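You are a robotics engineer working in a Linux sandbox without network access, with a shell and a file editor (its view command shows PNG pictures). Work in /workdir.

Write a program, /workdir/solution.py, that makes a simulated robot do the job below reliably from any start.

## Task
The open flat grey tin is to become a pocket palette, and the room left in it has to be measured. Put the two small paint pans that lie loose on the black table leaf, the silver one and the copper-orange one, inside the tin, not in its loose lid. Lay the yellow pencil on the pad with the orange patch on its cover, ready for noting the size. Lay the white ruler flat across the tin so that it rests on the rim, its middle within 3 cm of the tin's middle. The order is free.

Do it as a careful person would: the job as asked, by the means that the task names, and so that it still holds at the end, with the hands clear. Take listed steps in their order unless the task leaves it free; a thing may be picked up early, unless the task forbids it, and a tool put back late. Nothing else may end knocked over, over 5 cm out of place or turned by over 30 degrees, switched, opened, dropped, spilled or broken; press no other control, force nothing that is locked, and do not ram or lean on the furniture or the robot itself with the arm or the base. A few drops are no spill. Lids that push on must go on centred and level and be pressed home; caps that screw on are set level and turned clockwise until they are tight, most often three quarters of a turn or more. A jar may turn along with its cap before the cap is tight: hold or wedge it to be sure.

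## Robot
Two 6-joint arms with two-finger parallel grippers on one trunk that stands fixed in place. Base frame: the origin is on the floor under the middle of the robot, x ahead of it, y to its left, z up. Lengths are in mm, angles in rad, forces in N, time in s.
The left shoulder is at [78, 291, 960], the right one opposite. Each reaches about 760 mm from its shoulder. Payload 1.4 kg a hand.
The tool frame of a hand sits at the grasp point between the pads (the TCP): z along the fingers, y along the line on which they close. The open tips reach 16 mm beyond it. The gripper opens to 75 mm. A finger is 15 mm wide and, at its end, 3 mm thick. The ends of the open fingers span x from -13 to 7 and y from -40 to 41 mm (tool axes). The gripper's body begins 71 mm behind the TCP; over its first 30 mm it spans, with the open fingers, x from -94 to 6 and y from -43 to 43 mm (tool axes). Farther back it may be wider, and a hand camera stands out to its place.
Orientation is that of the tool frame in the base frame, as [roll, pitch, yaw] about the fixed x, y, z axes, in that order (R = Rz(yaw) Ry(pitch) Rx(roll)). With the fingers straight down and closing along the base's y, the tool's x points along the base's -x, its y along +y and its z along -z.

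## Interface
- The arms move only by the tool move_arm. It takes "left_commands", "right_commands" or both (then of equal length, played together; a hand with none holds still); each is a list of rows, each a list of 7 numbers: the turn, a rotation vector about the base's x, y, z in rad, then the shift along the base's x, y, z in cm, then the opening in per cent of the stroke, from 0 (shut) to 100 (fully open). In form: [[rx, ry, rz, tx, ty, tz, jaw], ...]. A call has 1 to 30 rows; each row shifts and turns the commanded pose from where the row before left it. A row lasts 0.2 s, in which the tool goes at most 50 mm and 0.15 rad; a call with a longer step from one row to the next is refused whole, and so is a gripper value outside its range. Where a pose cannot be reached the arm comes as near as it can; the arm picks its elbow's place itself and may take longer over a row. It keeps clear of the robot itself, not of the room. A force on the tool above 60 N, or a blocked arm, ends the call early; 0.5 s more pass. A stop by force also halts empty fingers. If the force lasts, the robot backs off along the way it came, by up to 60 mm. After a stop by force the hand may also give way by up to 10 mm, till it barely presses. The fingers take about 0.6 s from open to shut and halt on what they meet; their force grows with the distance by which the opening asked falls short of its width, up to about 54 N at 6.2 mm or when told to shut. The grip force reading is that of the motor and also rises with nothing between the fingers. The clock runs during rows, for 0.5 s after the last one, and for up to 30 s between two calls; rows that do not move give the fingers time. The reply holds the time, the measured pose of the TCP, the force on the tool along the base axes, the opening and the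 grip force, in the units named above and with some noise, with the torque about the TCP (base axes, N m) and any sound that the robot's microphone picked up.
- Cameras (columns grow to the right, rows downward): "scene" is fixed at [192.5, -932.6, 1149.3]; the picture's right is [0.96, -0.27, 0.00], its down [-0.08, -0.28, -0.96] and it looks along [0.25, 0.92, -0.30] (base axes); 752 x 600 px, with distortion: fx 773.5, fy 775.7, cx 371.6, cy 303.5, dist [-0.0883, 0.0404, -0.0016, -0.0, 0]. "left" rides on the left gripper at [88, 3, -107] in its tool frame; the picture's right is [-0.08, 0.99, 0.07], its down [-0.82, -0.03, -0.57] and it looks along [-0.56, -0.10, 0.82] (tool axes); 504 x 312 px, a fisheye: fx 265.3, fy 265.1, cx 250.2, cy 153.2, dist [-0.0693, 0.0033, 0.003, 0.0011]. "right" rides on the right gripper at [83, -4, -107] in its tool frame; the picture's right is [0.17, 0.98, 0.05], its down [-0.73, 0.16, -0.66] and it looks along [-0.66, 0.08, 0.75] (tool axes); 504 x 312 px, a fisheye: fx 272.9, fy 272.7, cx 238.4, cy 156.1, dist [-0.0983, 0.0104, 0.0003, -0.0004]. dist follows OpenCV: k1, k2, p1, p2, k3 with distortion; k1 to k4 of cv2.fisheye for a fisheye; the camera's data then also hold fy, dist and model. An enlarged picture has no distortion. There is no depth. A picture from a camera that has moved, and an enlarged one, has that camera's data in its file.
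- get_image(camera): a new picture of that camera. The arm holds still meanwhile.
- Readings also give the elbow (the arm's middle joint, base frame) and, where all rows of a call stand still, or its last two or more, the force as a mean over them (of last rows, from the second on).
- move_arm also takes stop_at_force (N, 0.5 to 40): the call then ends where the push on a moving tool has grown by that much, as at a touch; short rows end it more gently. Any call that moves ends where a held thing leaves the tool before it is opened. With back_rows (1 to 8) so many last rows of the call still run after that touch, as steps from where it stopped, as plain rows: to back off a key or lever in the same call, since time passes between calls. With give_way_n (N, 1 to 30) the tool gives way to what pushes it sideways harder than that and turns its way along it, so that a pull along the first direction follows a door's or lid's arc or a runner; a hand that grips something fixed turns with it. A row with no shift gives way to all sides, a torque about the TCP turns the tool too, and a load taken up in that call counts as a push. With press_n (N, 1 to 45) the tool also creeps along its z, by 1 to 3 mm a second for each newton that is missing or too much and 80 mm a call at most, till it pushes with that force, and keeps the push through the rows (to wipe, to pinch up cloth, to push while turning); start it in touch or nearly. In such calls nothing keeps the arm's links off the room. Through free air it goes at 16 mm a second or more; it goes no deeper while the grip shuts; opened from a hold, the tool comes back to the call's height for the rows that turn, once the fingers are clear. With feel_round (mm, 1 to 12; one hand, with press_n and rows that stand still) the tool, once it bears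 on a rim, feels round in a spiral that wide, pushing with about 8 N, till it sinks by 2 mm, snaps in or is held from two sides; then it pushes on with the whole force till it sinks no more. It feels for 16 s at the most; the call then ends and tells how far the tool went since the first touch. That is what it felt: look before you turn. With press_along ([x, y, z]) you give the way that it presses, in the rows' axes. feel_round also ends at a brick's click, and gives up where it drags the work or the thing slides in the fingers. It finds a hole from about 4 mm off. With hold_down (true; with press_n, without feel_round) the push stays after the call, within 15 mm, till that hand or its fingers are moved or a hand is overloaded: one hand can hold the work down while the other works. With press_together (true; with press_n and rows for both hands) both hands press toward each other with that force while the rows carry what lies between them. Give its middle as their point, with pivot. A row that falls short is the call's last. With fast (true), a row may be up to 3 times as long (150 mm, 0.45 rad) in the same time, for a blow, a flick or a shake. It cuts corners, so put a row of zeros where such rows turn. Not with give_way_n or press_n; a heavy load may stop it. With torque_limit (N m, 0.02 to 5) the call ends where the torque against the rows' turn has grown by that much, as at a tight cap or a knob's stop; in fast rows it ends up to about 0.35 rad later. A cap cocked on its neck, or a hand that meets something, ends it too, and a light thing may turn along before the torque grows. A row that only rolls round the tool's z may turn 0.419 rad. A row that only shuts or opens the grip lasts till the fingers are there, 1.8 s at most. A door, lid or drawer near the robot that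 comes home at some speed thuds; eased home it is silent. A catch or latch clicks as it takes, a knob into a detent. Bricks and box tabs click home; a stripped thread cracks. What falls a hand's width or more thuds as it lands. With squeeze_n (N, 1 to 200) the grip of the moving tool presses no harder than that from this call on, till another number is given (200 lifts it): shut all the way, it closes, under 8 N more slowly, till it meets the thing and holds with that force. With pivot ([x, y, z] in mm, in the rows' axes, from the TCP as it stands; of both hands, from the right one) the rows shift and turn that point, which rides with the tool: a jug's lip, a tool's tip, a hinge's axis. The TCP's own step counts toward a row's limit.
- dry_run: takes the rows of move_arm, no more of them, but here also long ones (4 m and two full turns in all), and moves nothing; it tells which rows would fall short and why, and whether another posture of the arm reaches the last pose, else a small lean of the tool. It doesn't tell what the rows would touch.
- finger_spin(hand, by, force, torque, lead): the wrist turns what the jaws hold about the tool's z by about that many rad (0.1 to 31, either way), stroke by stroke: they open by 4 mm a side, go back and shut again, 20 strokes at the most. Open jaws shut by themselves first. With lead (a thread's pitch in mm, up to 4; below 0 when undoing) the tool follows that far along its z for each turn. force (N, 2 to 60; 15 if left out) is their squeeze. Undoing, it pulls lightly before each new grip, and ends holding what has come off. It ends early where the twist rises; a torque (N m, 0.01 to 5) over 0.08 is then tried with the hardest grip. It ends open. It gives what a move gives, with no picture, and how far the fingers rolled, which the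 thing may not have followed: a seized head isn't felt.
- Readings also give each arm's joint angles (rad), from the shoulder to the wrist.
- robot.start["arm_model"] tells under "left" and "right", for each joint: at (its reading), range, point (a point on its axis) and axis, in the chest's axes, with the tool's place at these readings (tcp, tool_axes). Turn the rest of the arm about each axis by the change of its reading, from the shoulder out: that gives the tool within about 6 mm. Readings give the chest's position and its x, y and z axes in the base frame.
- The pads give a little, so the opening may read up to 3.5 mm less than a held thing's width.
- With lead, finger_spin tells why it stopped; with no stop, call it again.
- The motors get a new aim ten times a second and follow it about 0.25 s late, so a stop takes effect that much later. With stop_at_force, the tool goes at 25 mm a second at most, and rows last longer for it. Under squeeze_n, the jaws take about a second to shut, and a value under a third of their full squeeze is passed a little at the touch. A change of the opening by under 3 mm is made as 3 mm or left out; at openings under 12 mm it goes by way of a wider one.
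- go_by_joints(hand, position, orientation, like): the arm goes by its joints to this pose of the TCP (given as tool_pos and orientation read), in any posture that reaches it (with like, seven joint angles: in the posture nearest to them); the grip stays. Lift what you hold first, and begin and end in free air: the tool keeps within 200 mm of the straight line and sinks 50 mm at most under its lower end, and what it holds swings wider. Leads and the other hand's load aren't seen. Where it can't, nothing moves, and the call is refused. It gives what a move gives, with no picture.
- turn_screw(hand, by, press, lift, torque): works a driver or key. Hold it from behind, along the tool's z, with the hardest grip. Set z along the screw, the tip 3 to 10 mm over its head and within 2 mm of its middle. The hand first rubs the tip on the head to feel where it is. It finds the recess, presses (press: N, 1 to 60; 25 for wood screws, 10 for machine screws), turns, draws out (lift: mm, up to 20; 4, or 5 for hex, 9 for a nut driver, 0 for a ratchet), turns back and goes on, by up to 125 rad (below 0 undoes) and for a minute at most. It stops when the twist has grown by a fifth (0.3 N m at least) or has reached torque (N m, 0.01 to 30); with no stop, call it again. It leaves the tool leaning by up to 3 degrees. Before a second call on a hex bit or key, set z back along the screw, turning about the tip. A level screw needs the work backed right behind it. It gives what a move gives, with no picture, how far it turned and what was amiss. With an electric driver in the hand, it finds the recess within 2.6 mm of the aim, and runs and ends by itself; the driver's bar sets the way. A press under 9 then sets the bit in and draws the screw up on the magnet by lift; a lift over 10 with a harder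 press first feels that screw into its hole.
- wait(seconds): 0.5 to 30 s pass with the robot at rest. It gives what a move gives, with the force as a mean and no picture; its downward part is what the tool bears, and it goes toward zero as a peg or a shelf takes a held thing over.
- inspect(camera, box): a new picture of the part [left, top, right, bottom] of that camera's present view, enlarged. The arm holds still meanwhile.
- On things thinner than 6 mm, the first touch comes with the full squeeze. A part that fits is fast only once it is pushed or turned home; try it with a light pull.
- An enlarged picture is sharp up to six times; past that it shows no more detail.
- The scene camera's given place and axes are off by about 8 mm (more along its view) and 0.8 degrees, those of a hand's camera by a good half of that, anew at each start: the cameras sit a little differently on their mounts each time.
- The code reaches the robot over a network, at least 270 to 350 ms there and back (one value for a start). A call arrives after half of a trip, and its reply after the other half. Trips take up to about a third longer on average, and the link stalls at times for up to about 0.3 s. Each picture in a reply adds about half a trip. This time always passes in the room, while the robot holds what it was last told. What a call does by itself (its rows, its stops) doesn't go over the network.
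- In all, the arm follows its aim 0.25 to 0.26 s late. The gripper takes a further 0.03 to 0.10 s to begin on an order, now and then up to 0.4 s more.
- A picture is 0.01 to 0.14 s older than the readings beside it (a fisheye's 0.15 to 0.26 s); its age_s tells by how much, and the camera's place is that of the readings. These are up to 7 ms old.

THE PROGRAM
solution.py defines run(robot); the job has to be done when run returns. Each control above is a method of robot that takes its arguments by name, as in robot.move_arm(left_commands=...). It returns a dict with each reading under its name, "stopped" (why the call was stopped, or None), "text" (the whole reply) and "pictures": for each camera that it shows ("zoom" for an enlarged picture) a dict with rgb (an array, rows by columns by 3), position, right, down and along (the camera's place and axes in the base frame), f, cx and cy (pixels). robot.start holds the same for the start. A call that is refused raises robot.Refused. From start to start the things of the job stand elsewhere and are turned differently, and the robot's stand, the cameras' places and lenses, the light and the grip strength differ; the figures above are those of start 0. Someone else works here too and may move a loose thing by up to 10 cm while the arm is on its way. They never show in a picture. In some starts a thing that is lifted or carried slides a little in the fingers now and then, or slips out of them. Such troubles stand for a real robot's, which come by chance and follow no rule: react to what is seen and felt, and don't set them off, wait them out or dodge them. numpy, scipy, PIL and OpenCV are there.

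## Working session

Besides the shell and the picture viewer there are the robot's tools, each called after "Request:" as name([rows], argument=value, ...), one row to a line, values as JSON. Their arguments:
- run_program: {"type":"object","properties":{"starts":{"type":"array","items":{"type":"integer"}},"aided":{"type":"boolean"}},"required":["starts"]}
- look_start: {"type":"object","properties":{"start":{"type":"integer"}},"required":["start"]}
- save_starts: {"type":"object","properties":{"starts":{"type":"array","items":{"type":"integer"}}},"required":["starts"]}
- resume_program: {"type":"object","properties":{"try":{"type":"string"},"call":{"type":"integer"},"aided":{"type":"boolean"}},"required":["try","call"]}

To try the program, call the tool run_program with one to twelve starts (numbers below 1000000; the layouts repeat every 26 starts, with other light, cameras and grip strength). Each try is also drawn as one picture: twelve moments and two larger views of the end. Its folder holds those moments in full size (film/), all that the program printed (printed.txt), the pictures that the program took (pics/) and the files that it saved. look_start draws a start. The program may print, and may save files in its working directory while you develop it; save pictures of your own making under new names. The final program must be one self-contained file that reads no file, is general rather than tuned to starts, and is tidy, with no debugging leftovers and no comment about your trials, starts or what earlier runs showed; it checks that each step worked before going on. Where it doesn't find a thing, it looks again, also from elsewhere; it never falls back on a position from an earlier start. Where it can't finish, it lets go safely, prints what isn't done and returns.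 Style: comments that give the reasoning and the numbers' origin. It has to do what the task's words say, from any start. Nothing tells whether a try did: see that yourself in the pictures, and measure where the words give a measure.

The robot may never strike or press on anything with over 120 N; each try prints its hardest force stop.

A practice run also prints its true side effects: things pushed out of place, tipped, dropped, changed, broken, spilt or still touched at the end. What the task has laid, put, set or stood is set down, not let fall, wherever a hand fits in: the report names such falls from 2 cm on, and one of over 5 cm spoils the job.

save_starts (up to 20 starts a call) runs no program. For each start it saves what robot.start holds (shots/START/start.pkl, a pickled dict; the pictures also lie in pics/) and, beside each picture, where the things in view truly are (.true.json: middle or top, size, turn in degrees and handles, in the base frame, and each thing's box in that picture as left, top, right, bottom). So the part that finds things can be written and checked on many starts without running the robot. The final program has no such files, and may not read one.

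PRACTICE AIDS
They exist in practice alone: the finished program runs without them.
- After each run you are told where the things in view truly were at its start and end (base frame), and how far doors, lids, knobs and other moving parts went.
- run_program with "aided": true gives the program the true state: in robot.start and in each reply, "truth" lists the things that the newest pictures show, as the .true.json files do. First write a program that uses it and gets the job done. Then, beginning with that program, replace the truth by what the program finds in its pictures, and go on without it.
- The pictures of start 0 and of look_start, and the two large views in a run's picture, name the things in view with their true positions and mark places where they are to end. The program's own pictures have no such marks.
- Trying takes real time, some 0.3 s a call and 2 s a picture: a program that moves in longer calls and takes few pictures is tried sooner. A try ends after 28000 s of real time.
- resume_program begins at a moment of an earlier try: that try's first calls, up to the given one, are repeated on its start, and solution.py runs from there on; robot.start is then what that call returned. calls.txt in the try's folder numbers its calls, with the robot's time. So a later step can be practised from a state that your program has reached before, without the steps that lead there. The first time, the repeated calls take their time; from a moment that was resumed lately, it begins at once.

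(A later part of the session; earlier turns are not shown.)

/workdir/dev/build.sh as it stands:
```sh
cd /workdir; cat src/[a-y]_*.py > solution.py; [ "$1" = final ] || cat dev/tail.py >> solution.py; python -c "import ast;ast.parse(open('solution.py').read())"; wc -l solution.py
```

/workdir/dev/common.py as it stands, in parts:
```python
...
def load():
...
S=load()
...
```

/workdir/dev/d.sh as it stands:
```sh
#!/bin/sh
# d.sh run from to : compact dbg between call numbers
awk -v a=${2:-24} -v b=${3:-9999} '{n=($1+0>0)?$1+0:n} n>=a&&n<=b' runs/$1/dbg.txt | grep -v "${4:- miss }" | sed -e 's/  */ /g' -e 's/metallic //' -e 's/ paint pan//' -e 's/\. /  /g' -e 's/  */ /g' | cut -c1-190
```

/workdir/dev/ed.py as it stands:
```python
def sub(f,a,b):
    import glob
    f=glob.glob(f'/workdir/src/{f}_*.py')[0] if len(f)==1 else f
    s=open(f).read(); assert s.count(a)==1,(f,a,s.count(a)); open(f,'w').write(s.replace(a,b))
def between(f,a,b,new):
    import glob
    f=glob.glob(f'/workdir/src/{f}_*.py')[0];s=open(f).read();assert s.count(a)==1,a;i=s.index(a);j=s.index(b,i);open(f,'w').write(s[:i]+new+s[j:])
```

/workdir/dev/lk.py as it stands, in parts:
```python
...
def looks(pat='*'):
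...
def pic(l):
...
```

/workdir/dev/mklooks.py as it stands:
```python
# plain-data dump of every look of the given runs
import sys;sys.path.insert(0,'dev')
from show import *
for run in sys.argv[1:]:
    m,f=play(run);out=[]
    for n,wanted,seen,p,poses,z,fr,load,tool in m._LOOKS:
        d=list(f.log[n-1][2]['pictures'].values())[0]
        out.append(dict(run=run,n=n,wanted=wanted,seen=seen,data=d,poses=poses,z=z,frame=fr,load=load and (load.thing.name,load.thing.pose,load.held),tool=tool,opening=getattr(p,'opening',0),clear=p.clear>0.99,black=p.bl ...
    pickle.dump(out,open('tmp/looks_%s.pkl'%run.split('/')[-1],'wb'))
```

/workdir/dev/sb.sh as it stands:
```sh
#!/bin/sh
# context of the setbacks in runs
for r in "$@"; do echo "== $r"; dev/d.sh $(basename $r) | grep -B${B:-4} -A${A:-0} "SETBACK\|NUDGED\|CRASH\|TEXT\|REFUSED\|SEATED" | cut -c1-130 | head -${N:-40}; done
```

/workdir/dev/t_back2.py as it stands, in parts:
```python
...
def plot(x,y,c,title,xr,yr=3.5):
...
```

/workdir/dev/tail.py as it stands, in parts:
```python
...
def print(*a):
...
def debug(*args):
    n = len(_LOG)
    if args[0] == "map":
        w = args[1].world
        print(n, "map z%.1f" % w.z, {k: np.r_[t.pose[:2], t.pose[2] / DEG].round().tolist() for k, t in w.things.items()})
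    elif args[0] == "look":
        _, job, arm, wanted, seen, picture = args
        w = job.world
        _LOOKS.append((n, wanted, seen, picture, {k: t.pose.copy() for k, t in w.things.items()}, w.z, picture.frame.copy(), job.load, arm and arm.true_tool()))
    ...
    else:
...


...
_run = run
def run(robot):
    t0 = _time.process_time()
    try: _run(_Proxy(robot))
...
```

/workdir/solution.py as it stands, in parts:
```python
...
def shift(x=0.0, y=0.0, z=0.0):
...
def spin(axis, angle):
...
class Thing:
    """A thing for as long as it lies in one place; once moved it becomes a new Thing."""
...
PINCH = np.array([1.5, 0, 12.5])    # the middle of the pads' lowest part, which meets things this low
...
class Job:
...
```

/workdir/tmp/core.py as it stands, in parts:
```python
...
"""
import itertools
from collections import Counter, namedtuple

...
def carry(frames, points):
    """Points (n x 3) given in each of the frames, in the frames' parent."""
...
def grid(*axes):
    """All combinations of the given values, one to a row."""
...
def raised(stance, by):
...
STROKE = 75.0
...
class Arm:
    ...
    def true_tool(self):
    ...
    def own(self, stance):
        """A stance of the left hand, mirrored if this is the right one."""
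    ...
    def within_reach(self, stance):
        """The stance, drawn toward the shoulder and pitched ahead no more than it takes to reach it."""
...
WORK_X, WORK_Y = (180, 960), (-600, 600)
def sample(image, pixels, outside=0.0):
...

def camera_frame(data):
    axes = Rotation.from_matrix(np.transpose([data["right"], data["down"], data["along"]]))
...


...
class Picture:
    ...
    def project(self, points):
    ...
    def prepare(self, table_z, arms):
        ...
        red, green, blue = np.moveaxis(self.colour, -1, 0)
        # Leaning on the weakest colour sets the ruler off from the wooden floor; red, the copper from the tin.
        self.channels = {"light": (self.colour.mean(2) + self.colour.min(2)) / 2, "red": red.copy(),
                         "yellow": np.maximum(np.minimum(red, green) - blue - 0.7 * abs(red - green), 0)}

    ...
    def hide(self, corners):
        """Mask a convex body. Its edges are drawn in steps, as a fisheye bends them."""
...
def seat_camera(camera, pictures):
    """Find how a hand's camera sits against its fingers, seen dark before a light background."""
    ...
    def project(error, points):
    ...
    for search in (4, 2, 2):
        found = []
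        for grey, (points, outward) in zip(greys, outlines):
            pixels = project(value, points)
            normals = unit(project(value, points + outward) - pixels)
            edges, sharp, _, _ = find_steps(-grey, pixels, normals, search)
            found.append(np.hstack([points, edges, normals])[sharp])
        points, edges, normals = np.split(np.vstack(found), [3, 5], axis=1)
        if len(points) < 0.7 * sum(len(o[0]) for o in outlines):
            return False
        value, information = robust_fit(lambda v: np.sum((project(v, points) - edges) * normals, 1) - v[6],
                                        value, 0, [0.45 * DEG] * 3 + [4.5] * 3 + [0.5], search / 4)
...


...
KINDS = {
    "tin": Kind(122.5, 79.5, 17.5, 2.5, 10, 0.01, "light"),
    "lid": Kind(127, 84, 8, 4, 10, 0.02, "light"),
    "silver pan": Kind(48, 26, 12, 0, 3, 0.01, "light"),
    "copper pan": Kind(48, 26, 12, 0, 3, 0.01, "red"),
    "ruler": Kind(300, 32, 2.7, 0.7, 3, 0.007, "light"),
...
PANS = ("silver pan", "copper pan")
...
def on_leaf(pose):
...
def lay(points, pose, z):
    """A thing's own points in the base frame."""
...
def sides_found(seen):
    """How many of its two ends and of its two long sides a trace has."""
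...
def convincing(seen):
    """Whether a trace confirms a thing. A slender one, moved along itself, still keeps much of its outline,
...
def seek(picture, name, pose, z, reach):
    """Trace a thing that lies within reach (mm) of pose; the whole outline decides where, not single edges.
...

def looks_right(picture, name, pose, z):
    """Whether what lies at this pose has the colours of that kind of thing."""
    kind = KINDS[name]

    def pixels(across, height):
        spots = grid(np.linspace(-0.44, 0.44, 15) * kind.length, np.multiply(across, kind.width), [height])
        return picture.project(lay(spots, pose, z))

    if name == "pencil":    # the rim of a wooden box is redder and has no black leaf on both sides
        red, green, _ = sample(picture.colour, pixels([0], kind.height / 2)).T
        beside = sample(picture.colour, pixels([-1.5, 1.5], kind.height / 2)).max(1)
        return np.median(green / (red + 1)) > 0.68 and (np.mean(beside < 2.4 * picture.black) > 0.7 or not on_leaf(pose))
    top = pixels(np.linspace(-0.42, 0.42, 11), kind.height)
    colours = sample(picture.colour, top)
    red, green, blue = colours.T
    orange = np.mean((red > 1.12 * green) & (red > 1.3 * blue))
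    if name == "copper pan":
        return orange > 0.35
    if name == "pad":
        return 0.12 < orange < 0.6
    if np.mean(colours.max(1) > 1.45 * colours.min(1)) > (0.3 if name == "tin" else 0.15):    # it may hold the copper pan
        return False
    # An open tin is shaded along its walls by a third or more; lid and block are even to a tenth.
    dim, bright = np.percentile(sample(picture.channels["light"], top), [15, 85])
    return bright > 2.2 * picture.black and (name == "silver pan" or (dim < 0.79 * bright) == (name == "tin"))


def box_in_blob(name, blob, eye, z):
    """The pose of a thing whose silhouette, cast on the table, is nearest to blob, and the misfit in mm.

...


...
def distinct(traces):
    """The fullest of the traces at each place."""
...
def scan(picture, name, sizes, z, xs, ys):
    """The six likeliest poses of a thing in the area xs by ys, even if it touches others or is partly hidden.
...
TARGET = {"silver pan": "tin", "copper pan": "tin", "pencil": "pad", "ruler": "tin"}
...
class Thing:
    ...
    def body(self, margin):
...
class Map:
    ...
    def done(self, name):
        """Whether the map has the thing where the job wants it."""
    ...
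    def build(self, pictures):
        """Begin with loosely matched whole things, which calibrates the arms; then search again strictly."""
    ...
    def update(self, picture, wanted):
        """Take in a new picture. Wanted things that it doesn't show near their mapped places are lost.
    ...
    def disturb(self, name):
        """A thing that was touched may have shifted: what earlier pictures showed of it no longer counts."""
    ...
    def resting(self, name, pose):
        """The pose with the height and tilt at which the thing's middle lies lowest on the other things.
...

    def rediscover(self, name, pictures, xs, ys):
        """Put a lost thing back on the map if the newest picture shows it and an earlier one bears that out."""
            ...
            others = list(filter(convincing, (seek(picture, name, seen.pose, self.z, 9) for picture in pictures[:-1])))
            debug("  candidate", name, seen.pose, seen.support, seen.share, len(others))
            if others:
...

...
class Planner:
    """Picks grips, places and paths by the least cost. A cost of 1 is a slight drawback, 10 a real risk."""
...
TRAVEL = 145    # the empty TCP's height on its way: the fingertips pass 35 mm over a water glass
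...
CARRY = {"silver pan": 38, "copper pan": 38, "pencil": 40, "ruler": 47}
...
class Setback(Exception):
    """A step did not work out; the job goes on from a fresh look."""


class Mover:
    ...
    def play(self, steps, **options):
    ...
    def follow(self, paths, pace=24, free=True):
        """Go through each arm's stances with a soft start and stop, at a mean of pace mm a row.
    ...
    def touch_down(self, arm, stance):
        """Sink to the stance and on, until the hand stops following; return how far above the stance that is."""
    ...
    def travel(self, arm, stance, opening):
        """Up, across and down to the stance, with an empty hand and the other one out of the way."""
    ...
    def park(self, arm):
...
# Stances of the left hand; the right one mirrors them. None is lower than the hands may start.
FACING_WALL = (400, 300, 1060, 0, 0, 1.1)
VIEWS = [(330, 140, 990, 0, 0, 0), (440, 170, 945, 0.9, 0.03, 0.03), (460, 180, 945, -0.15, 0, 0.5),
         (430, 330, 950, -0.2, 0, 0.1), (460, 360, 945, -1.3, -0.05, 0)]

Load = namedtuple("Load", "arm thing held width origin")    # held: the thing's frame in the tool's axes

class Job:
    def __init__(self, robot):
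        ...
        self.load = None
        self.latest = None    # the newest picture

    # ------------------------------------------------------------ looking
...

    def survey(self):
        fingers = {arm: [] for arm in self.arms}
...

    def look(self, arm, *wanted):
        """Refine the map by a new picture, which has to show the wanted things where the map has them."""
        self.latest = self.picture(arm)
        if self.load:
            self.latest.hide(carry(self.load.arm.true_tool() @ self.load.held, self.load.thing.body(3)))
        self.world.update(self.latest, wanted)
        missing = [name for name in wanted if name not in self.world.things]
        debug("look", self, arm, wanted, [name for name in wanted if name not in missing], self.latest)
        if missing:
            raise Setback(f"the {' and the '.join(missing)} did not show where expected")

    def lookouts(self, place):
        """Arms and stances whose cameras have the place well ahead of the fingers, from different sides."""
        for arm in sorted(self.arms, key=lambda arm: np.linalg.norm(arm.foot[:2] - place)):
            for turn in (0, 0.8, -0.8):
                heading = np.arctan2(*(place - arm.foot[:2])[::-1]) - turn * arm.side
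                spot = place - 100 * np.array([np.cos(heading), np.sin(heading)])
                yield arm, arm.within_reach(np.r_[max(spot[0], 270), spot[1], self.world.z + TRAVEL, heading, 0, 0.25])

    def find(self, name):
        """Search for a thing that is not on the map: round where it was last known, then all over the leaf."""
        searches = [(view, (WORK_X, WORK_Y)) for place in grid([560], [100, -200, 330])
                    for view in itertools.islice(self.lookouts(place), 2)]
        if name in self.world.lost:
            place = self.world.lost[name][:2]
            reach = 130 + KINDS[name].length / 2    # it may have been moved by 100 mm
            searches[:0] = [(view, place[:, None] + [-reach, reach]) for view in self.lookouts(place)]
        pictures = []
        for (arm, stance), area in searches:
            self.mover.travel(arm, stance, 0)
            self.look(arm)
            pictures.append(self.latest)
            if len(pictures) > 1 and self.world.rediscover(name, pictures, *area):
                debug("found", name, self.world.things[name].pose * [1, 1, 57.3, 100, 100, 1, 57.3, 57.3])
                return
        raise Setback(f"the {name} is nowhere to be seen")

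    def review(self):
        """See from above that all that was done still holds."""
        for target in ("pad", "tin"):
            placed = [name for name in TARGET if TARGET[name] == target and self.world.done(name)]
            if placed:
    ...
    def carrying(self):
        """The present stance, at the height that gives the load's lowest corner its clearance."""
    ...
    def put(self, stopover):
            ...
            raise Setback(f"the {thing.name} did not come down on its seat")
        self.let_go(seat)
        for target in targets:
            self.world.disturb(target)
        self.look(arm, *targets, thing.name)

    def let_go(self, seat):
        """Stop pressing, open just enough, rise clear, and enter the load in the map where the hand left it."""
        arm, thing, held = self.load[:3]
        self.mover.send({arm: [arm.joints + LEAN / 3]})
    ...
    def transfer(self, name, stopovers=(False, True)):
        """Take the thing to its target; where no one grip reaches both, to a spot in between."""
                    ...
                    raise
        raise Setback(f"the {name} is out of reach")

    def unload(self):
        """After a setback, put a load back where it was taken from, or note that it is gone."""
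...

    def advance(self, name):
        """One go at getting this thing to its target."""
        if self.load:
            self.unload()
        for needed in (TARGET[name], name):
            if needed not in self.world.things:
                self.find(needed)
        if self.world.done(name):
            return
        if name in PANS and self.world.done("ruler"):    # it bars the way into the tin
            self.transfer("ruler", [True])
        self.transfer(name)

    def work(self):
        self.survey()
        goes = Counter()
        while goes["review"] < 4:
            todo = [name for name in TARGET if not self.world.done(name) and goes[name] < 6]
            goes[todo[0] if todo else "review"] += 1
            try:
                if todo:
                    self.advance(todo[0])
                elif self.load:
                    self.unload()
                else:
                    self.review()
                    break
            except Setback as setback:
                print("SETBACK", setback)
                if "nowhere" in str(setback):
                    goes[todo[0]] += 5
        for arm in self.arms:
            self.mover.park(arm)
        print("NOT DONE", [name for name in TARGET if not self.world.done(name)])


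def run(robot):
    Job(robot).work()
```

```bash
cd /workdir && B=3 A=7 N=16 dev/sb.sh runs/015_start{10,16,19,23,24,25} | grep -v " look \| touch \| place "; grep -c DOUBT runs/015*/dbg.txt | grep -v ":0"; grep -l "NUDGED" runs/015*/dbg.txt
```

```text
== runs/015_start10
26 TRUE silver [ 483 118 790 -168 0.] -> [ 485 57 790 -168 0.]
27 seek silver pan 0.3 0.24 [0 1]
SETBACK the silver pan did not show where expected
33 candidate silver pan [471.8 57.4 1.8 1 1 0 -0 -0 ] 1.0 1.0 1
33 found silver pan [472.7 57.4 102.3 100.6 100.7 0 0 -0 ]
33 plan silver pan 1.93 left [180 0 0 0 26 9.] False
35 seek silver pan 1.0 1.0 [2 2]
== runs/015_start16
43 TRUE copper [322 -34 779 149 0.] -> [330 55 780 148 0.]
44 seek copper pan None None None
SETBACK the copper pan did not show where expected
52 candidate copper pan [333.8 53.7 1 1 1 0 -0 0 ] 1.0 1.0 2
52 found copper pan [332.8 53.3 58.3 100.2 100.9 0 -0 0 ]
52 plan copper pan 0.31 left [0 0 0 0 8 9.] False
55 seek copper pan 1.0 1.0 [2 2]
--
114 seek ruler 1.0 0.74 [0 2]
114 seek tin 1.0 0.73 [2 2]
SETBACK neither end of the ruler showed
== runs/015_start19
84 TRUE white ruler [437 375 774 20 0.] -> [433 432 774 20 0.]
85 seek ruler None None None
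SETBACK the ruler did not show where expected
89 candidate ruler [427.1 434.9 0.3 1 1 -0 -0 0 ] 1.0 0.88 1
89 found ruler [427.8 435.3 20 100 99.9 0 -0 0 ]
89 plan ruler 0.28 left [0 0 0 0 0 9.] False
91 seek ruler 1.0 0.64 [1 2]
== runs/015_start23
83 TRUE white ruler [426 346 774 3 0.] -> [422 426 774 3 0.]
84 seek ruler None None None
SETBACK the ruler did not show where expected
97 candidate ruler [421.5 425.6 0.1 1 1 -0 -0 -0 ] 1.0 1.0 5
== runs/015_start24
105 seek ruler 1.0 0.65 [0 2]
105 seek tin 0.98 0.76 [2 2]
SETBACK neither end of the ruler showed
109 candidate ruler [508.9 48.6 -0.6 1 1 17.5 -0 0 ] 1.0 0.85 1
109 found ruler [507.2 49.6 -34.3 101.1 100.8 16.6 -0.6 0.6]
112 seek pencil 1.0 1.0 [2 2]
112 seek pad 1.0 0.89 [2 2]
== runs/015_start25
29 TRUE silver [394 -83 786 145 0.] -> [386 -54 786 146 0.]
30 seek silver pan 0.6 0.44 [0 2]
SETBACK the silver pan did not show where expected
37 candidate silver pan [379.6 -52.7 1 1 1 -0 0 0 ] 1.0 1.0 2
37 found silver pan [382.3 -52.9 56 99.9 99.7 0 0 -0 ]
37 plan silver pan 0.61 left [180 0 0 0 0 9.] False
41 seek silver pan 1.0 1.0 [2 2]
```

```bash
cd /workdir && python dev/show.py 015_start16:114,49 015_start24:105 015_start23:86,88,91 full; dev/d.sh 015_start23 84 98 | cut -c1-100; dev/d.sh 015_start16 44 52 | cut -c1-100
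```

```text
84 seek ruler None None None
84 look left z775.0 play 1.1 2
SETBACK the ruler did not show where expected
86 look left z775.0 play 0.6 2
88 look left z774.9 play 0.9 2
90 look left z774.9 play 0.3 1
93 look right z774.8 play 0.6 2
95 look right z774.8 play 0.7 1
97 look right z774.9 play 0.6 3
97 candidate ruler [421.5 425.6 0.1 1 1 -0 -0 -0 ] 1.0 1.0 5
97 found ruler [422.2 425.9 3 100.1 99.6 -0 -0 -0 ]
97 plan ruler 5.0 left [ 0 15 0 0 0 9.] False
44 seek copper pan None None None
44 look left z774.5 play 0.3 1
SETBACK the copper pan did not show where expected
48 look right z773.9 play 0.5 4
50 look right z773.9 play 0.7 4
52 look right z773.9 play 0.4 5
52 candidate copper pan [333.8 53.7 1 1 1 0 -0 0 ] 1.0 1.0 2
52 found copper pan [332.8 53.3 58.3 100.2 100.9 0 -0 0 ]
52 plan copper pan 0.31 left [0 0 0 0 8 9.] False
```

View /workdir/tmp/h.png

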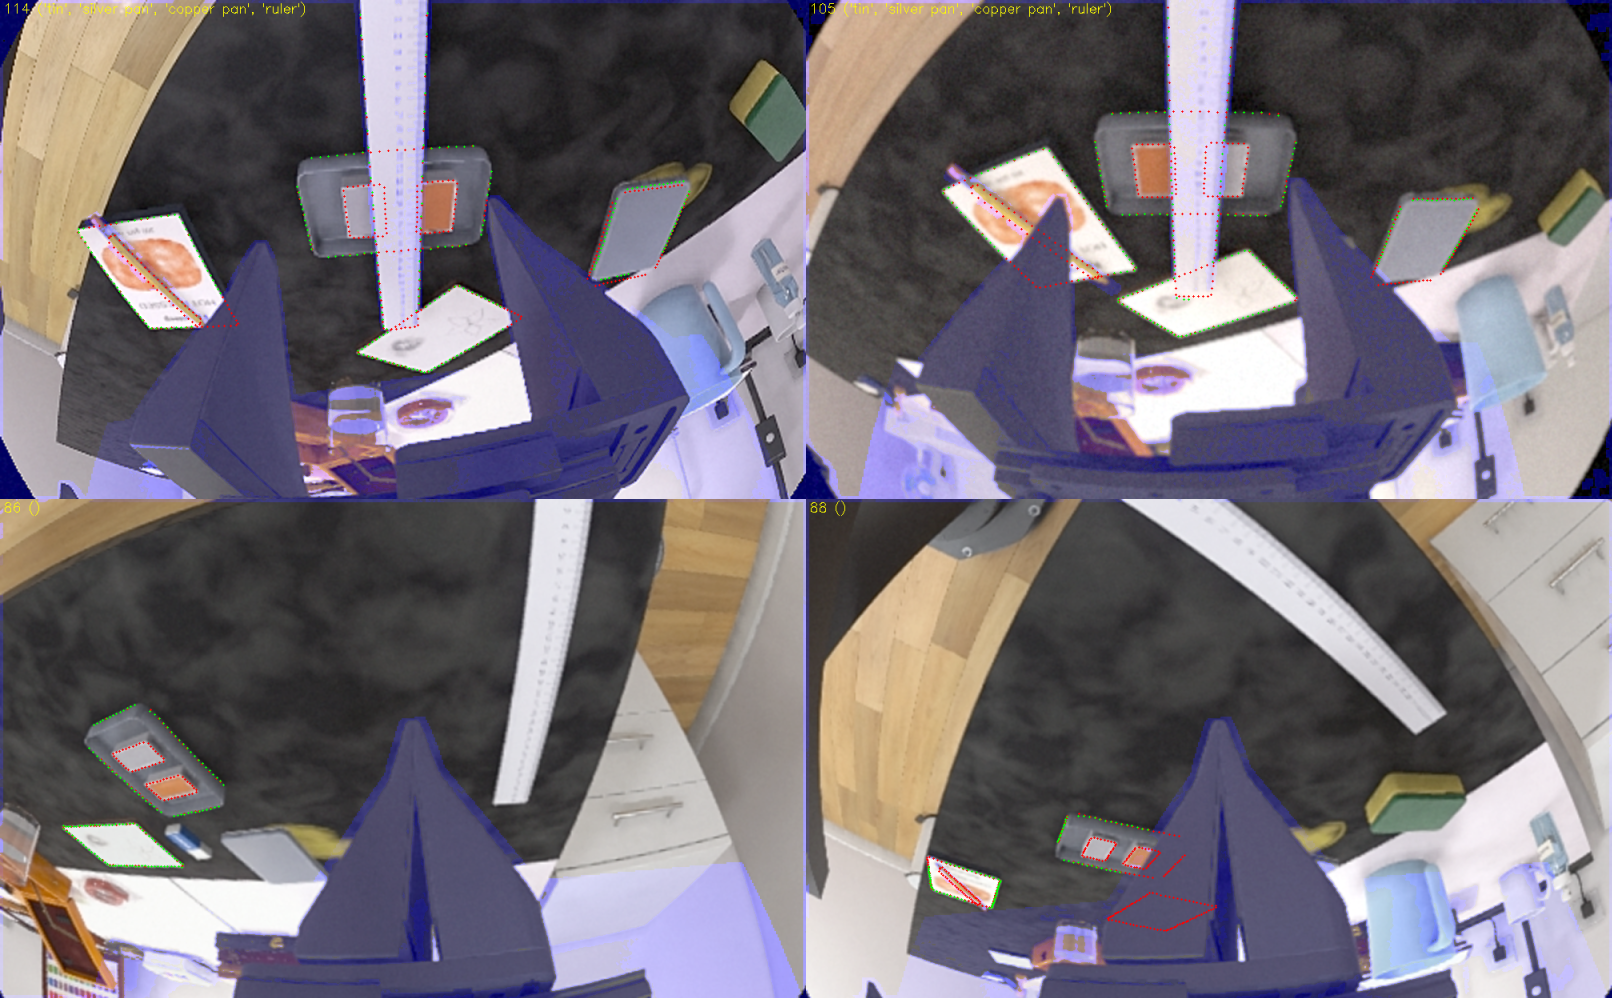

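```bash
cd /workdir && (python dev/mklooks.py runs/015_start{10,16,18,19,20} >/dev/null 2>&1 &) ; python dev/mklooks.py runs/015_start2[1-5]; cat > dev/t_sc2.py <<'E'
from lk import *
L={l['n']:l for l in looks('015_start23')}
true=L[97+0]['poses'].get('ruler',None)
true=[l for n,l in L.items() if n>97][0]['poses']['ruler'];print(true)
for n in (86,88,90,93,95,97):
    l=L[n];p=pic(l);z=l['z']
    ps=S.scan(p,'ruler',[1,1],z,(426-280,426+280),(346-280,346+280))
    for q in ps[:2]:
        t=S.seek(p,'ruler',q,z,6)
        print(n,(q-true)[:3]*[1,1,57],t and (round(t.support,2),round(t.share,2),S.sides_found(t),S.looks_right(p,'ruler',t.pose,z)))
E
python dev/t_sc2.py
```

```text
[422.3 426.1   0.1   1.    1.   -0.   -0.   -0. ]
86 [ 3.7 -0.  -0.1] (np.float64(1.0), np.float64(0.83), array([1, 2]), np.True_)
86 [29.7  1.3 -0.1] (np.float64(0.81), np.float64(0.73), array([0, 2]), np.True_)
88 [ 1.7 -0.1 -0.1] (np.float64(1.0), np.float64(0.77), array([1, 2]), np.False_)
88 [27.7  1.2 -0.1] (np.float64(0.8), np.float64(0.68), array([0, 2]), np.False_)
90 [ 1.1 -0.2 -1. ] (np.float64(1.0), np.float64(0.61), array([1, 2]), np.False_)
90 [-67.6  -2.7   0.9] (np.float64(1.0), np.float64(0.53), array([0, 2]), False)
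93 [-250.5 -133.1   86.4] (np.float64(0.96), np.float64(0.39), array([0, 1]), False)
93 [-250.4 -107.1   86.4] (np.float64(1.0), np.float64(0.41), array([0, 1]), False)
95 [4.4 0.1 0.9] (np.float64(1.0), np.float64(0.73), array([1, 2]), np.False_)
95 [30.3  1.8  0.9] (np.float64(0.79), np.float64(0.64), array([0, 2]), np.False_)
97 [-0.4  1.8 -0.1] (np.float64(1.0), np.float64(1.0), array([2, 2]), np.True_)
97 [26.3  1.6  0.9] (np.float64(1.0), np.float64(0.76), array([0, 2]), np.False_)
```

```bash
cd /workdir && cat > tmp/e.py <<'E'
import sys;sys.path.insert(0,'dev')
from ed import *
between('b','def looks_right(','def box_in_blob(','''def looks_right(picture, name, pose, z):
    """Whether what lies at this pose has the colours of that kind of thing."""
    def colours_at(across, height):
        spots = grid(np.linspace(-0.44, 0.44, 15) * kind.length, np.multiply(across, kind.width), [height])
        pixels = picture.project(lay(spots, pose, z))
        in_view = sample(picture.clear, pixels) > 0.99
        return sample(picture.colour, pixels[in_view] if in_view.any() else pixels)

    kind = KINDS[name]
    if name == "pencil":    # the rim of a wooden box is redder and has no black leaf on both sides
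        red, green, _ = colours_at([0], kind.height / 2).T
        dark_beside = np.mean(colours_at([-1.5, 1.5], kind.height / 2).max(1) < 2.4 * picture.black)
        return np.median(green / (red + 1)) > 0.68 and (dark_beside > 0.7 or not on_leaf(pose))
    colours = colours_at(np.linspace(-0.42, 0.42, 11), kind.height)
    red, green, blue = colours.T
    orange = np.mean((red > 1.12 * green) & (red > 1.3 * blue))
    if name == "copper pan":
        return orange > 0.35
    if name == "pad":
        return 0.12 < orange < 0.6
    coloured = np.mean(colours.max(1) > 1.45 * colours.min(1))
    if coloured > (0.3 if name == "tin" else 0.15):    # the tin may hold the copper pan
        return False
    # An open tin is shaded along its walls by a third or more; lid and block are even to a tenth.
    dim, bright = np.percentile(lightness(colours), [15, 85])
    return bright > 2.2 * picture.black and (name == "silver pan" or (dim < 0.79 * bright) == (name == "tin"))


''')
sub('b','''        # Leaning on the weakest colour sets the ruler off from the wooden floor; red, the copper from the tin.
        self.channels = {"light": (self.colour.mean(2) + self.colour.min(2)) / 2, "red": red.copy(),
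''','''        # Copper paint is no lighter than the tin's floor, but redder.
        self.channels = {"light": lightness(self.colour), "red": red.copy(),
''')
sub('b','''def camera_frame(data):''','''def lightness(colours):
    """Leans on the weakest colour, which sets the white ruler off from the wooden floor."""
    return (colours.mean(-1) + colours.min(-1)) / 2


def camera_frame(data):''')
between('c','    def rediscover(','            debug("  candidate"','''    def rediscover(self, name, candidates, pictures):
        """Put a lost thing back on the map at the best of the candidates that a second picture bears out."""
        for seen in sorted(filter(convincing, candidates), key=lambda t: -t.support * t.share):
            others = [seek(picture, name, seen.pose, self.z, 9) for picture in pictures if picture is not seen.picture]
            others = list(filter(convincing, others))
''')
sub('c','''        found = []
        for pose in scan(picture, name, self.lost.get(name, np.ones(5))[3:5], self.z, xs, ys):
            # What lies higher than the scan took it to be is nearer to the camera.
            pose[:2] += (picture.eye[:2] - pose[:2]) * self.resting(name, pose)[5] / (picture.eye[2] - self.z)
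            seen = seek(picture, name, self.resting(name, pose), self.z, 6)
            if (convincing(seen) and seen.share > 0.55 and sides_found(seen).sum() >= 3 + (name in PANS)
                    and looks_right(picture, name, seen.pose, self.z)):
                found.append(seen)
        return distinct(found)
''','''        found = [seek(picture, name, self.lost[name], self.z, 12)] if name in self.lost else []
        for pose in scan(picture, name, self.lost.get(name, np.ones(5))[3:5], self.z, xs, ys):
            # What lies higher than the scan took it to be is nearer to the camera.
            pose[:2] += (picture.eye[:2] - pose[:2]) * self.resting(name, pose)[5] / (picture.eye[2] - self.z)
            found.append(seek(picture, name, self.resting(name, pose), self.z, 6))
        return distinct([seen for seen in filter(convincing, found)
                         if seen.share > 0.55 and sides_found(seen).sum() >= 3 + (name in PANS)
                         and looks_right(picture, name, seen.pose, self.z)])
''')
between('e','    def lookouts(','    def review(','''    def lookouts(self, place):
        """Arms and stances from which the place shows, from different sides.

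        With the TCP 130 mm short of it, even a ruler lying that way fits between fingers and picture edge.
        """
        for arm in sorted(self.arms, key=lambda arm: np.linalg.norm(arm.foot[:2] - place)):
            for turn in (0, 0.8, -0.8):
                heading = np.arctan2(*(place - arm.foot[:2])[::-1]) - turn * arm.side
                x, y = place - 130 * np.array([np.cos(heading), np.sin(heading)])
                yield arm, arm.within_reach(np.array([max(x, 250), y, self.world.z + TRAVEL, heading, 0, 0.2]))

    def find(self, name):
        """Search for a thing that is not on the map: round where it was last known, then all over the leaf."""
        searches = [(view, (WORK_X, WORK_Y)) for place in grid([560], [100, -200, 330])
                    for view in itertools.islice(self.lookouts(place), 2)]
        if name in self.world.lost:
            place = self.world.lost[name][:2]
            reach = 130 + KINDS[name].length / 2    # it may have been moved by 100 mm
            searches[:0] = [(view, place[:, None] + [-reach, reach]) for view in self.lookouts(place)]
        pictures, candidates = [], []
        for (arm, stance), area in searches:
            self.mover.travel(arm, stance, 0)
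            pictures.append(self.look(arm))
            candidates += self.world.candidates(pictures[-1], name, *area)
            if self.world.rediscover(name, candidates, pictures):
                debug("found", name, self.world.things[name].pose * [1, 1, 57.3, 100, 100, 1, 57.3, 57.3])
                return
        raise Setback(f"the {name} is nowhere to be seen", weight=3)

''')
between('e','    def look(self','    def lookouts(','''    def look(self, arm, *wanted):
        """Refine the map by a new picture, which has to show the wanted things where the map has them."""
        picture = self.picture(arm)
        if self.load:
            picture.hide(carry(self.load.arm.true_tool() @ self.load.held, self.load.thing.body(3)))
        self.world.update(picture, wanted)
        missing = [name for name in wanted if name not in self.world.things]
        debug("look", self, arm, wanted, [name for name in wanted if name not in missing], picture)
        if missing:
            raise Setback(f"the {' and the '.join(missing)} did not show where expected")
        return picture

''')
sub('e','''        self.latest = None    # the newest picture
''','')
sub('e','''    """A step did not work out; the job goes on from a fresh look."""
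''','''    """A step did not work out; the job goes on from a fresh look. weight counts against PATIENCE."""

    def __init__(self, reason, weight=1):
        super().__init__(reason)
        self.weight = weight
''')
sub('e','''        self.let_go(seat)
        for target in targets:
            self.world.disturb(target)
        self.look(arm, *targets, thing.name)
''','''        self.let_go(seat)
        debug("left at", self.world.things[thing.name].pose[:3] * [1, 1, 57.3])
        for target in targets:
            self.world.disturb(target)
        self.look(arm, *targets, thing.name)
        if targets and not self.world.done(thing.name):
            raise Setback(f"the {thing.name} came to lie off its place")
''')
sub('e','''        raise Setback(f"the {name} is out of reach")''','''        raise Setback(f"the {name} is out of reach", weight=PATIENCE)''')
between('e','    def survey(self):','    def look(self','''    def seat_cameras(self):
        """Calibrate each hand's camera on its fingers, open and partly shut, before the light wall."""
        unseated = self.arms
        for heading in (0, 0.5, -0.5):
            fingers = {arm: [] for arm in unseated}
            for opening in (STROKE, 26):
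                self.mover.jaws = dict.fromkeys(self.arms, opening)
                self.mover.follow({arm: [arm.own((400, 300, 1060, heading, 0, 1.1))] for arm in unseated})
                self.mover.play({arm: np.zeros((2, 6)) for arm in unseated})
                for arm in unseated:
                    fingers[arm].append(self.picture(arm))
            unseated = [arm for arm in unseated if not seat_camera(self.cameras[arm], fingers[arm])]
            if not unseated:
                return
            debug("  NOT SEATED")

    def survey(self):
        self.seat_cameras()
        pictures = [self.picture(None)]
        self.mover.jaws = dict.fromkeys(self.arms, 0)
        for view in VIEWS:
            self.mover.follow({arm: [arm.own(view)] for arm in self.arms})
            pictures += [self.picture(arm) for arm in self.arms]
        self.world.build(pictures)
        if len(self.world.things) < 3:    # too few to calibrate the arms on
            raise Setback("the things on the leaf could not be made out", weight=3)
        self.planner = Planner(self.world, pictures)
        debug("map", self)

''')
sub('e','''FACING_WALL = (400, 300, 1060, 0, 0, 1.1)
''','')
sub('e','''Load = namedtuple(''','''PATIENCE = 8    # the goes that each thing gets

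Load = namedtuple(''')
between('e','    def advance(self, name):','def run(robot):','''    def advance(self, name):
        """One go at getting this thing to its target."""
        for needed in (TARGET[name], name):
            if needed not in self.world.things:
                self.find(needed)
        if self.world.done(name):
            return
        if name in PANS and self.world.done("ruler"):    # it bars the way into the tin
            self.transfer("ruler", [True])
        self.transfer(name)

    def work(self):
        goes, reasons = Counter(), {}
        while goes[None] < PATIENCE:    # None stands for the survey and for the closing review
            todo = [name for name in TARGET if self.planner and not self.world.done(name) and goes[name] < PATIENCE]
            name = todo[0] if todo else None
            try:
                if self.load:
                    self.unload()
                if name:
                    self.advance(name)
                elif self.planner:
                    self.review()
                    break
                else:
                    self.survey()
                goes[name] += 1
            except Setback as setback:
                debug("SETBACK", setback)
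                goes[name] += setback.weight
                reasons[name] = setback
        self.withdraw()
        for name, target in TARGET.items():
            if not self.world.done(name):
                print(f"Not done: the {name} to the {target}; {reasons.get(name, reasons.get(None))}.")

    def withdraw(self):
        """Clear the hands. A load that could not be put back is set down where it is."""
        for arm in self.arms * 2:
            with contextlib.suppress(Setback):
                if self.load:
                    self.mover.touch_down(self.load.arm, raised(self.carrying(), -CARRY[self.load.thing.name]))
                    self.let_go(0)
                self.mover.park(arm)


''')
sub('a','import itertools\n','import contextlib\nimport itertools\n')
sub('dev/tail.py','''    elif args[0] == "look":''','''    elif args[0] == "SETBACK": print(*args)
    elif args[0] == "look":''')
E
python tmp/e.py && sh dev/build.sh && cat dev/build.sh && python - <<'E'
import glob,re,numpy as np
# slides: true tilt changes or odd true motion while carried
for f in sorted(glob.glob('runs/01[2-5]*/dbg.txt')):
    held=False;out=[]
    for l in open(f):
        if ' gripped ' in l:held=True
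        if ' set down' in l:held=False
        if held and 'TRUE' in l:
            a=[np.array(x.split(),float) for x in re.findall(r'\[(.*?)\]',l)]
            if abs(a[1][4]-a[0][4])>3:out.append((l.split()[0],l.split('TRUE')[1].split('[')[0].strip()[-12:],a[0][4],a[1][4]))
    if out:print(f[5:-8],[(o[0],o[1],int(o[2]),int(o[3])) for o in out])
E
```

```text
1640 solution.py
cd /workdir; cat src/[a-y]_*.py > solution.py; [ "$1" = final ] || cat dev/tail.py >> solution.py; python -c "import ast;ast.parse(open('solution.py').read())"; wc -l solution.py
014_start10 [('98', 'white ruler', 1, 5)]
014_start9 [('69', 'pencil', 0, 22)]
```

```bash
cd /workdir && cat > dev/inject.py <<'E'


# ---- dev only: made-up mishaps, to exercise the recoveries
_bring, _pick, _init = Job.bring, Job.pick, Job.__init__
def _i(self, robot):
    _init(self, robot)
    self.rng = rng = np.random.default_rng(int(abs(robot.start['left_tool_pos'][0] * 10)) + SEED)
    self.plot = {name: rng.choice(KINDS_OF_MISHAP) for name in TARGET}
    print(0, 'PLOT', {k: str(v) for k, v in self.plot.items()})
def _b2(self, stance):
    name = self.load.thing.name
    if self.plot.get(name) == 'drop':
        del self.plot[name]
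        real = self.mover.robot; f = self.rng.uniform(.45, 1.0); w = self.load.width
        class Once:
            Refused = real.Refused
            def move_arm(s, **kw):
                self.mover.robot = real
                for key, rows in kw.items():
                    if key.endswith('commands'):
                        k = min(int(f * len(rows)), len(rows) - 3); print(len(_LOG), 'INJECT drop', name, k, len(rows))
                        for r in rows[k:k + 2]: r[6] = (w + 12) / .75
                reply = real.move_arm(**kw)
                return {**real.wait(seconds=0.8), 'text': reply['text'], 'stopped': reply['stopped']}
        self.mover.robot = Once()
    _bring(self, stance)
def _p2(self, arm, name, grip):
    _pick(self, arm, name, grip); rng = self.rng
    if self.plot.get(name) == 'slide':
        del self.plot[name]; d = rng.uniform(-1, 1, 3) * [10, 3, 0.1]; print(len(_LOG), 'INJECT slide', name, d * [1, 1, 57])
        self.load = self.load._replace(held=shift(*PINCH) @ shift(d[0], 0, d[1]) @ spin('y', d[2]) @ shift(*-PINCH) @ self.load.held)
    if self.plot.get(name) == 'target':
        del self.plot[name]; a = rng.uniform(0, 6.3); d = rng.uniform(12, 70) * np.array([np.cos(a), np.sin(a)]); w = self.world
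        print(len(_LOG), 'INJECT target', name, d)
        for k in [TARGET[name]] + [k for k in TARGET if TARGET[k] == TARGET[name] and w.done(k)]:
            w.things[k] = Thing(k, w.things[k].pose + np.r_[d, np.zeros(6)])
Job.__init__, Job.bring, Job.pick = _i, _b2, _p2
E
cat > dev/binj.sh <<'E'
cd /workdir; sh dev/build.sh; printf "\nSEED = $1\nKINDS_OF_MISHAP = $2\n" >> solution.py; cat dev/inject.py >> solution.py
E
sh dev/binj.sh 0 "['drop']"
```

```text
1640 solution.py
```

Request:
run_program(starts=[26,27,29,34,37], aided=true)

```text
start 26: the program ran to its end; ended at 422 s after 167 calls; force stops 0; side effects: pan silver tipped; picture: runs/016_start26/film.png
truly, at the start (base frame, mm): metallic silver paint pan middle [357.0, 134.0, 786.0], turned -174.0 degrees; grey flat tin top [479.0, 79.0, 783.0], turned 29.0 degrees; metallic copper paint pan middle [376.0, -38.0, 786.0], turned 85.0 degrees; pencil middle [533.0, -350.0, 784.0], turned 56.0 degrees; hot pressed pocket pad middle [396.0, -134.0, 786.0]; white ruler middle [399.0, 206.0, 782.0], turned 1.0 degrees; grey flat tin middle [479.0, 79.0, 789.0], turned 29.0 degrees; water glass middle [612.0, -217.0, 826.0], turned -101.0 degrees; pencil drawing block middle [632.0, -68.0, 784.0], turned -85.0 degrees; grey flat tin lid middle [654.0, 143.0, 784.0], turned -109.0 degrees; eraser middle [661.0, 47.0, 786.0], turned -14.0 degrees; sponge middle [605.0, 358.0, 795.0]; lid stay middle [743.0, -345.0, 854.0], turned to 145.0 degrees (shut 0.0, open 145.0)
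truly, at the end (base frame, mm): metallic silver paint pan middle [461.0, 111.0, 790.0], turned 119.0 degrees; grey flat tin top [480.0, 77.0, 783.0], turned 28.0 degrees; metallic copper paint pan middle [486.0, 43.0, 790.0], turned 106.0 degrees; pencil middle [388.0, -133.0, 795.0], turned -11.0 degrees; hot pressed pocket pad middle [396.0, -134.0, 786.0]; white ruler middle [478.0, 74.0, 799.0], turned -12.0 degrees; grey flat tin middle [480.0, 77.0, 789.0], turned 28.0 degrees; sponge middle [605.0, 358.0, 795.0]; water glass middle [612.0, -217.0, 826.0], turned -101.0 degrees; wooden sketch box middle [685.0, -423.0, 804.0], turned -89.0 degrees
truly, parts that move: lid stay turns from 0 (shut) to 145 (open) degrees: 145 at the start, 145 to 145 on the way, 145 at the end; lid stay turns from 0 (shut) to 145 (open) degrees: 145 at the start, 145 to 145 on the way, 145 at the end; lid stay turns from 0 (shut) to 145 (open) degrees: 145 at the start, 145 to 145 on the way, 145 at the end; first elastic loop slides from 0 (shut) to 5 (open) mm: -0 at the start, -0 to -0 on the way, -0 at the end; third elastic loop slides from 0 (shut) to 5 (open) mm: -0 at the start, -0 to -0 on the way, -0 at the end
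silver pan has slipped out | copper pan has slipped out | pencil has slipped out | ruler has slipped out | calls 167 cpu 56

start 27: the program ran to its end; ended at 450 s after 174 calls; force stops 0; side effects: pan silver was dropped, not set down; pencil was let fall 3 cm into its place; picture: runs/016_start27/film.png
truly, at the start (base frame, mm): metallic silver paint pan middle [498.0, 36.0, 791.0], turned 166.0 degrees; grey flat tin top [559.0, 205.0, 788.0], turned -72.0 degrees; metallic copper paint pan middle [453.0, 173.0, 791.0], turned -142.0 degrees; pencil middle [530.0, -295.0, 789.0], turned -31.0 degrees; hot pressed pocket pad middle [570.0, -127.0, 791.0]; white ruler middle [511.0, 285.0, 787.0], turned 9.0 degrees; grey flat tin middle [559.0, 205.0, 794.0], turned -72.0 degrees; eraser middle [743.0, 99.0, 791.0], turned 13.0 degrees; grey flat tin lid middle [772.0, 212.0, 789.0], turned -73.0 degrees
truly, at the end (base frame, mm): metallic silver paint pan middle [542.0, 194.0, 795.0], turned 178.0 degrees; grey flat tin top [560.0, 209.0, 788.0], turned -72.0 degrees; metallic copper paint pan middle [587.0, 217.0, 795.0], turned -73.0 degrees; pencil middle [558.0, -125.0, 800.0], turned -90.0 degrees; hot pressed pocket pad middle [570.0, -127.0, 791.0]; white ruler middle [557.0, 210.0, 804.0], turned -73.0 degrees; grey flat tin middle [560.0, 209.0, 794.0], turned -72.0 degrees
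truly, parts that move: lid stay turns from 0 (shut) to 145 (open) degrees: 145 at the start, 145 to 145 on the way, 145 at the end; lid stay turns from 0 (shut) to 145 (open) degrees: 145 at the start, 145 to 145 on the way, 145 at the end; lid stay turns from 0 (shut) to 145 (open) degrees: 145 at the start, 145 to 145 on the way, 145 at the end
silver pan has slipped out | copper pan? | copper pan has slipped out | pencil has slipped out | ruler has slipped out | fingers missed the silver pan | calls 174 cpu 50

start 29: the program ran to its end; ended at 797 s after 294 calls; force stops 0; side effects: pan copper tipped; ruler doesn't lie flat; picture: runs/016_start29/film.png
truly, at the start (base frame, mm): metallic silver paint pan middle [562.0, -42.0, 791.0], turned -7.0 degrees; grey flat tin top [649.0, 19.0, 788.0], turned -4.0 degrees; metallic copper paint pan middle [530.0, 131.0, 791.0], turned 3.0 degrees; pencil middle [669.0, -302.0, 788.0], turned 70.0 degrees; hot pressed pocket pad middle [677.0, -129.0, 791.0]; white ruler middle [563.0, 228.0, 786.0], turned 6.0 degrees; grey flat tin middle [649.0, 19.0, 793.0], turned -4.0 degrees
truly, at the end (base frame, mm): metallic silver paint pan middle [648.0, 41.0, 795.0], turned 84.0 degrees; grey flat tin top [649.0, 19.0, 788.0], turned -4.0 degrees; metallic copper paint pan middle [668.0, 27.0, 805.0], turned 156.0 degrees; pencil middle [664.0, -130.0, 799.0], turned -2.0 degrees; hot pressed pocket pad middle [677.0, -129.0, 791.0]; white ruler middle [648.0, 7.0, 808.0], turned -28.0 degrees; grey flat tin middle [649.0, 19.0, 793.0], turned -4.0 degrees
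truly, parts that move: lid stay turns from 0 (shut) to 145 (open) degrees: 145 at the start, 145 to 145 on the way, 145 at the end; lid stay turns from 0 (shut) to 145 (open) degrees: 145 at the start, 145 to 145 on the way, 145 at the end; lid stay turns from 0 (shut) to 145 (open) degrees: 145 at the start, 145 to 145 on the way, 145 at the end; first elastic loop slides from 0 (shut) to 5 (open) mm: -0 at the start, -0 to -0 on the way, -0 at the end; second elastic loop slides from 0 (shut) to 5 (open) mm: -0 at the start, -0 to -0 on the way, -0 at the end; third elastic loop slides from 0 (shut) to 5 (open) mm: -0 at the start, -0 to -0 on the way, -0 at the end; fourth elastic loop slides from 0 (shut) to 5 (open) mm: -0 at the start, -0 to -0 on the way, -0 at the end; fifth elastic loop slides from 0 (shut) to 5 (open) mm: -0 at the start, -0 to -0 on the way, -0 at the end
per pan is nowhere to be seen | pencil has slipped out |  held thing left the tool; the commanded pose is now the measured one) | ruler has slipped out | silver pan? | silver pan is nowhere to be seen | silver pan is nowhere to be seen | done: the silver pan to the tin; the silver pan is nowhere to be seen. | done: the copper pan to the tin; the copper pan is nowhere to be seen. | calls 294 cpu 87

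start 34: the program ran to its end; ended at 747 s after 287 calls; force stops 0; side effects: pan silver tipped; pan copper tipped; picture: runs/016_start34/film.png
truly, at the start (base frame, mm): metallic silver paint pan middle [465.0, 113.0, 779.0], turned -71.0 degrees; grey flat tin top [505.0, -5.0, 776.0], turned -97.0 degrees; metallic copper paint pan middle [368.0, -44.0, 779.0], turned 18.0 degrees; pencil middle [384.0, -298.0, 777.0], turned -177.0 degrees; hot pressed pocket pad middle [457.0, -177.0, 779.0]; white ruler middle [602.0, 195.0, 775.0], turned -12.0 degrees; grey flat tin middle [505.0, -5.0, 782.0], turned -97.0 degrees; pencil drawing block middle [643.0, -142.0, 777.0], turned -92.0 degrees; eraser middle [663.0, -8.0, 779.0], turned -14.0 degrees; water glass middle [675.0, -317.0, 819.0], turned -85.0 degrees
truly, at the end (base frame, mm): metallic silver paint pan middle [540.0, -16.0, 783.0], turned -10.0 degrees; grey flat tin top [509.0, -7.0, 776.0], turned -96.0 degrees; metallic copper paint pan middle [485.0, -2.0, 783.0], turned -5.0 degrees; pencil middle [457.0, -186.0, 789.0], turned 178.0 degrees; hot pressed pocket pad middle [457.0, -177.0, 779.0]; white ruler middle [509.0, -6.0, 792.0], turned 74.0 degrees; grey flat tin middle [509.0, -7.0, 782.0], turned -96.0 degrees; wooden sketch box middle [652.0, -502.0, 797.0], turned -96.0 degrees; water glass middle [675.0, -317.0, 819.0], turned -85.0 degrees; lid stay middle [719.0, -431.0, 847.0], turned to 145.0 degrees (shut 0.0, open 145.0)
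truly, parts that move: lid stay turns from 0 (shut) to 145 (open) degrees: 145 at the start, 145 to 145 on the way, 145 at the end; lid stay turns from 0 (shut) to 145 (open) degrees: 145 at the start, 145 to 145 on the way, 145 at the end; lid stay turns from 0 (shut) to 145 (open) degrees: 145 at the start, 145 to 145 on the way, 145 at the end; second elastic loop slides from 0 (shut) to 5 (open) mm: -0 at the start, -0 to -0 on the way, -0 at the end
silver pan has slipped out | copper pan has slipped out | copper pan is nowhere to be seen | copper pan is nowhere to be seen | copper pan is nowhere to be seen | pencil has slipped out | ruler has slipped out | silver pan? | done: the copper pan to the tin; the copper pan is nowhere to be seen. | calls 287 cpu 83

start 37: the program ran to its end; ended at 443 s after 174 calls; force stops 0; side effects: pencil was let fall 2 cm into its place; picture: runs/016_start37/film.png
truly, at the start (base frame, mm): metallic silver paint pan middle [386.0, -158.0, 784.0], turned 29.0 degrees; grey flat tin top [490.0, 41.0, 781.0], turned -74.0 degrees; metallic copper paint pan middle [376.0, -16.0, 784.0], turned -164.0 degrees; pencil middle [513.0, -304.0, 782.0], turned -56.0 degrees; hot pressed pocket pad middle [543.0, -95.0, 784.0]; white ruler middle [638.0, 227.0, 780.0], turned 9.0 degrees; grey flat tin middle [490.0, 41.0, 787.0], turned -74.0 degrees; pencil drawing block middle [693.0, -80.0, 782.0], turned -85.0 degrees; eraser middle [702.0, 45.0, 784.0], turned 31.0 degrees; grey flat tin lid middle [727.0, 150.0, 782.0], turned -75.0 degrees; water glass middle [731.0, -239.0, 824.0], turned -75.0 degrees
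truly, at the end (base frame, mm): metallic silver paint pan middle [471.0, 35.0, 788.0], turned 17.0 degrees; grey flat tin top [492.0, 41.0, 781.0], turned -74.0 degrees; metallic copper paint pan middle [501.0, 43.0, 788.0], turned -166.0 degrees; pencil middle [518.0, -134.0, 794.0], turned 7.0 degrees; hot pressed pocket pad middle [543.0, -95.0, 784.0]; white ruler middle [488.0, 46.0, 797.0], turned -64.0 degrees; grey flat tin middle [492.0, 41.0, 787.0], turned -74.0 degrees
truly, parts that move: lid stay turns from 0 (shut) to 145 (open) degrees: 145 at the start, 145 to 145 on the way, 145 at the end; lid stay turns from 0 (shut) to 145 (open) degrees: 145 at the start, 145 to 145 on the way, 145 at the end; lid stay turns from 0 (shut) to 145 (open) degrees: 145 at the start, 145 to 145 on the way, 145 at the end; first elastic loop slides from 0 (shut) to 5 (open) mm: -0 at the start, -0 to -0 on the way, -0 at the end; second elastic loop slides from 0 (shut) to 5 (open) mm: -0 at the start, -0 to -0 on the way, -0 at the end; third elastic loop slides from 0 (shut) to 5 (open) mm: -0 at the start, -0 to -0 on the way, -0 at the end
silver pan has slipped out | copper pan has slipped out | pencil? | pencil has slipped out | ruler has slipped out | calls 174 cpu 58
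```

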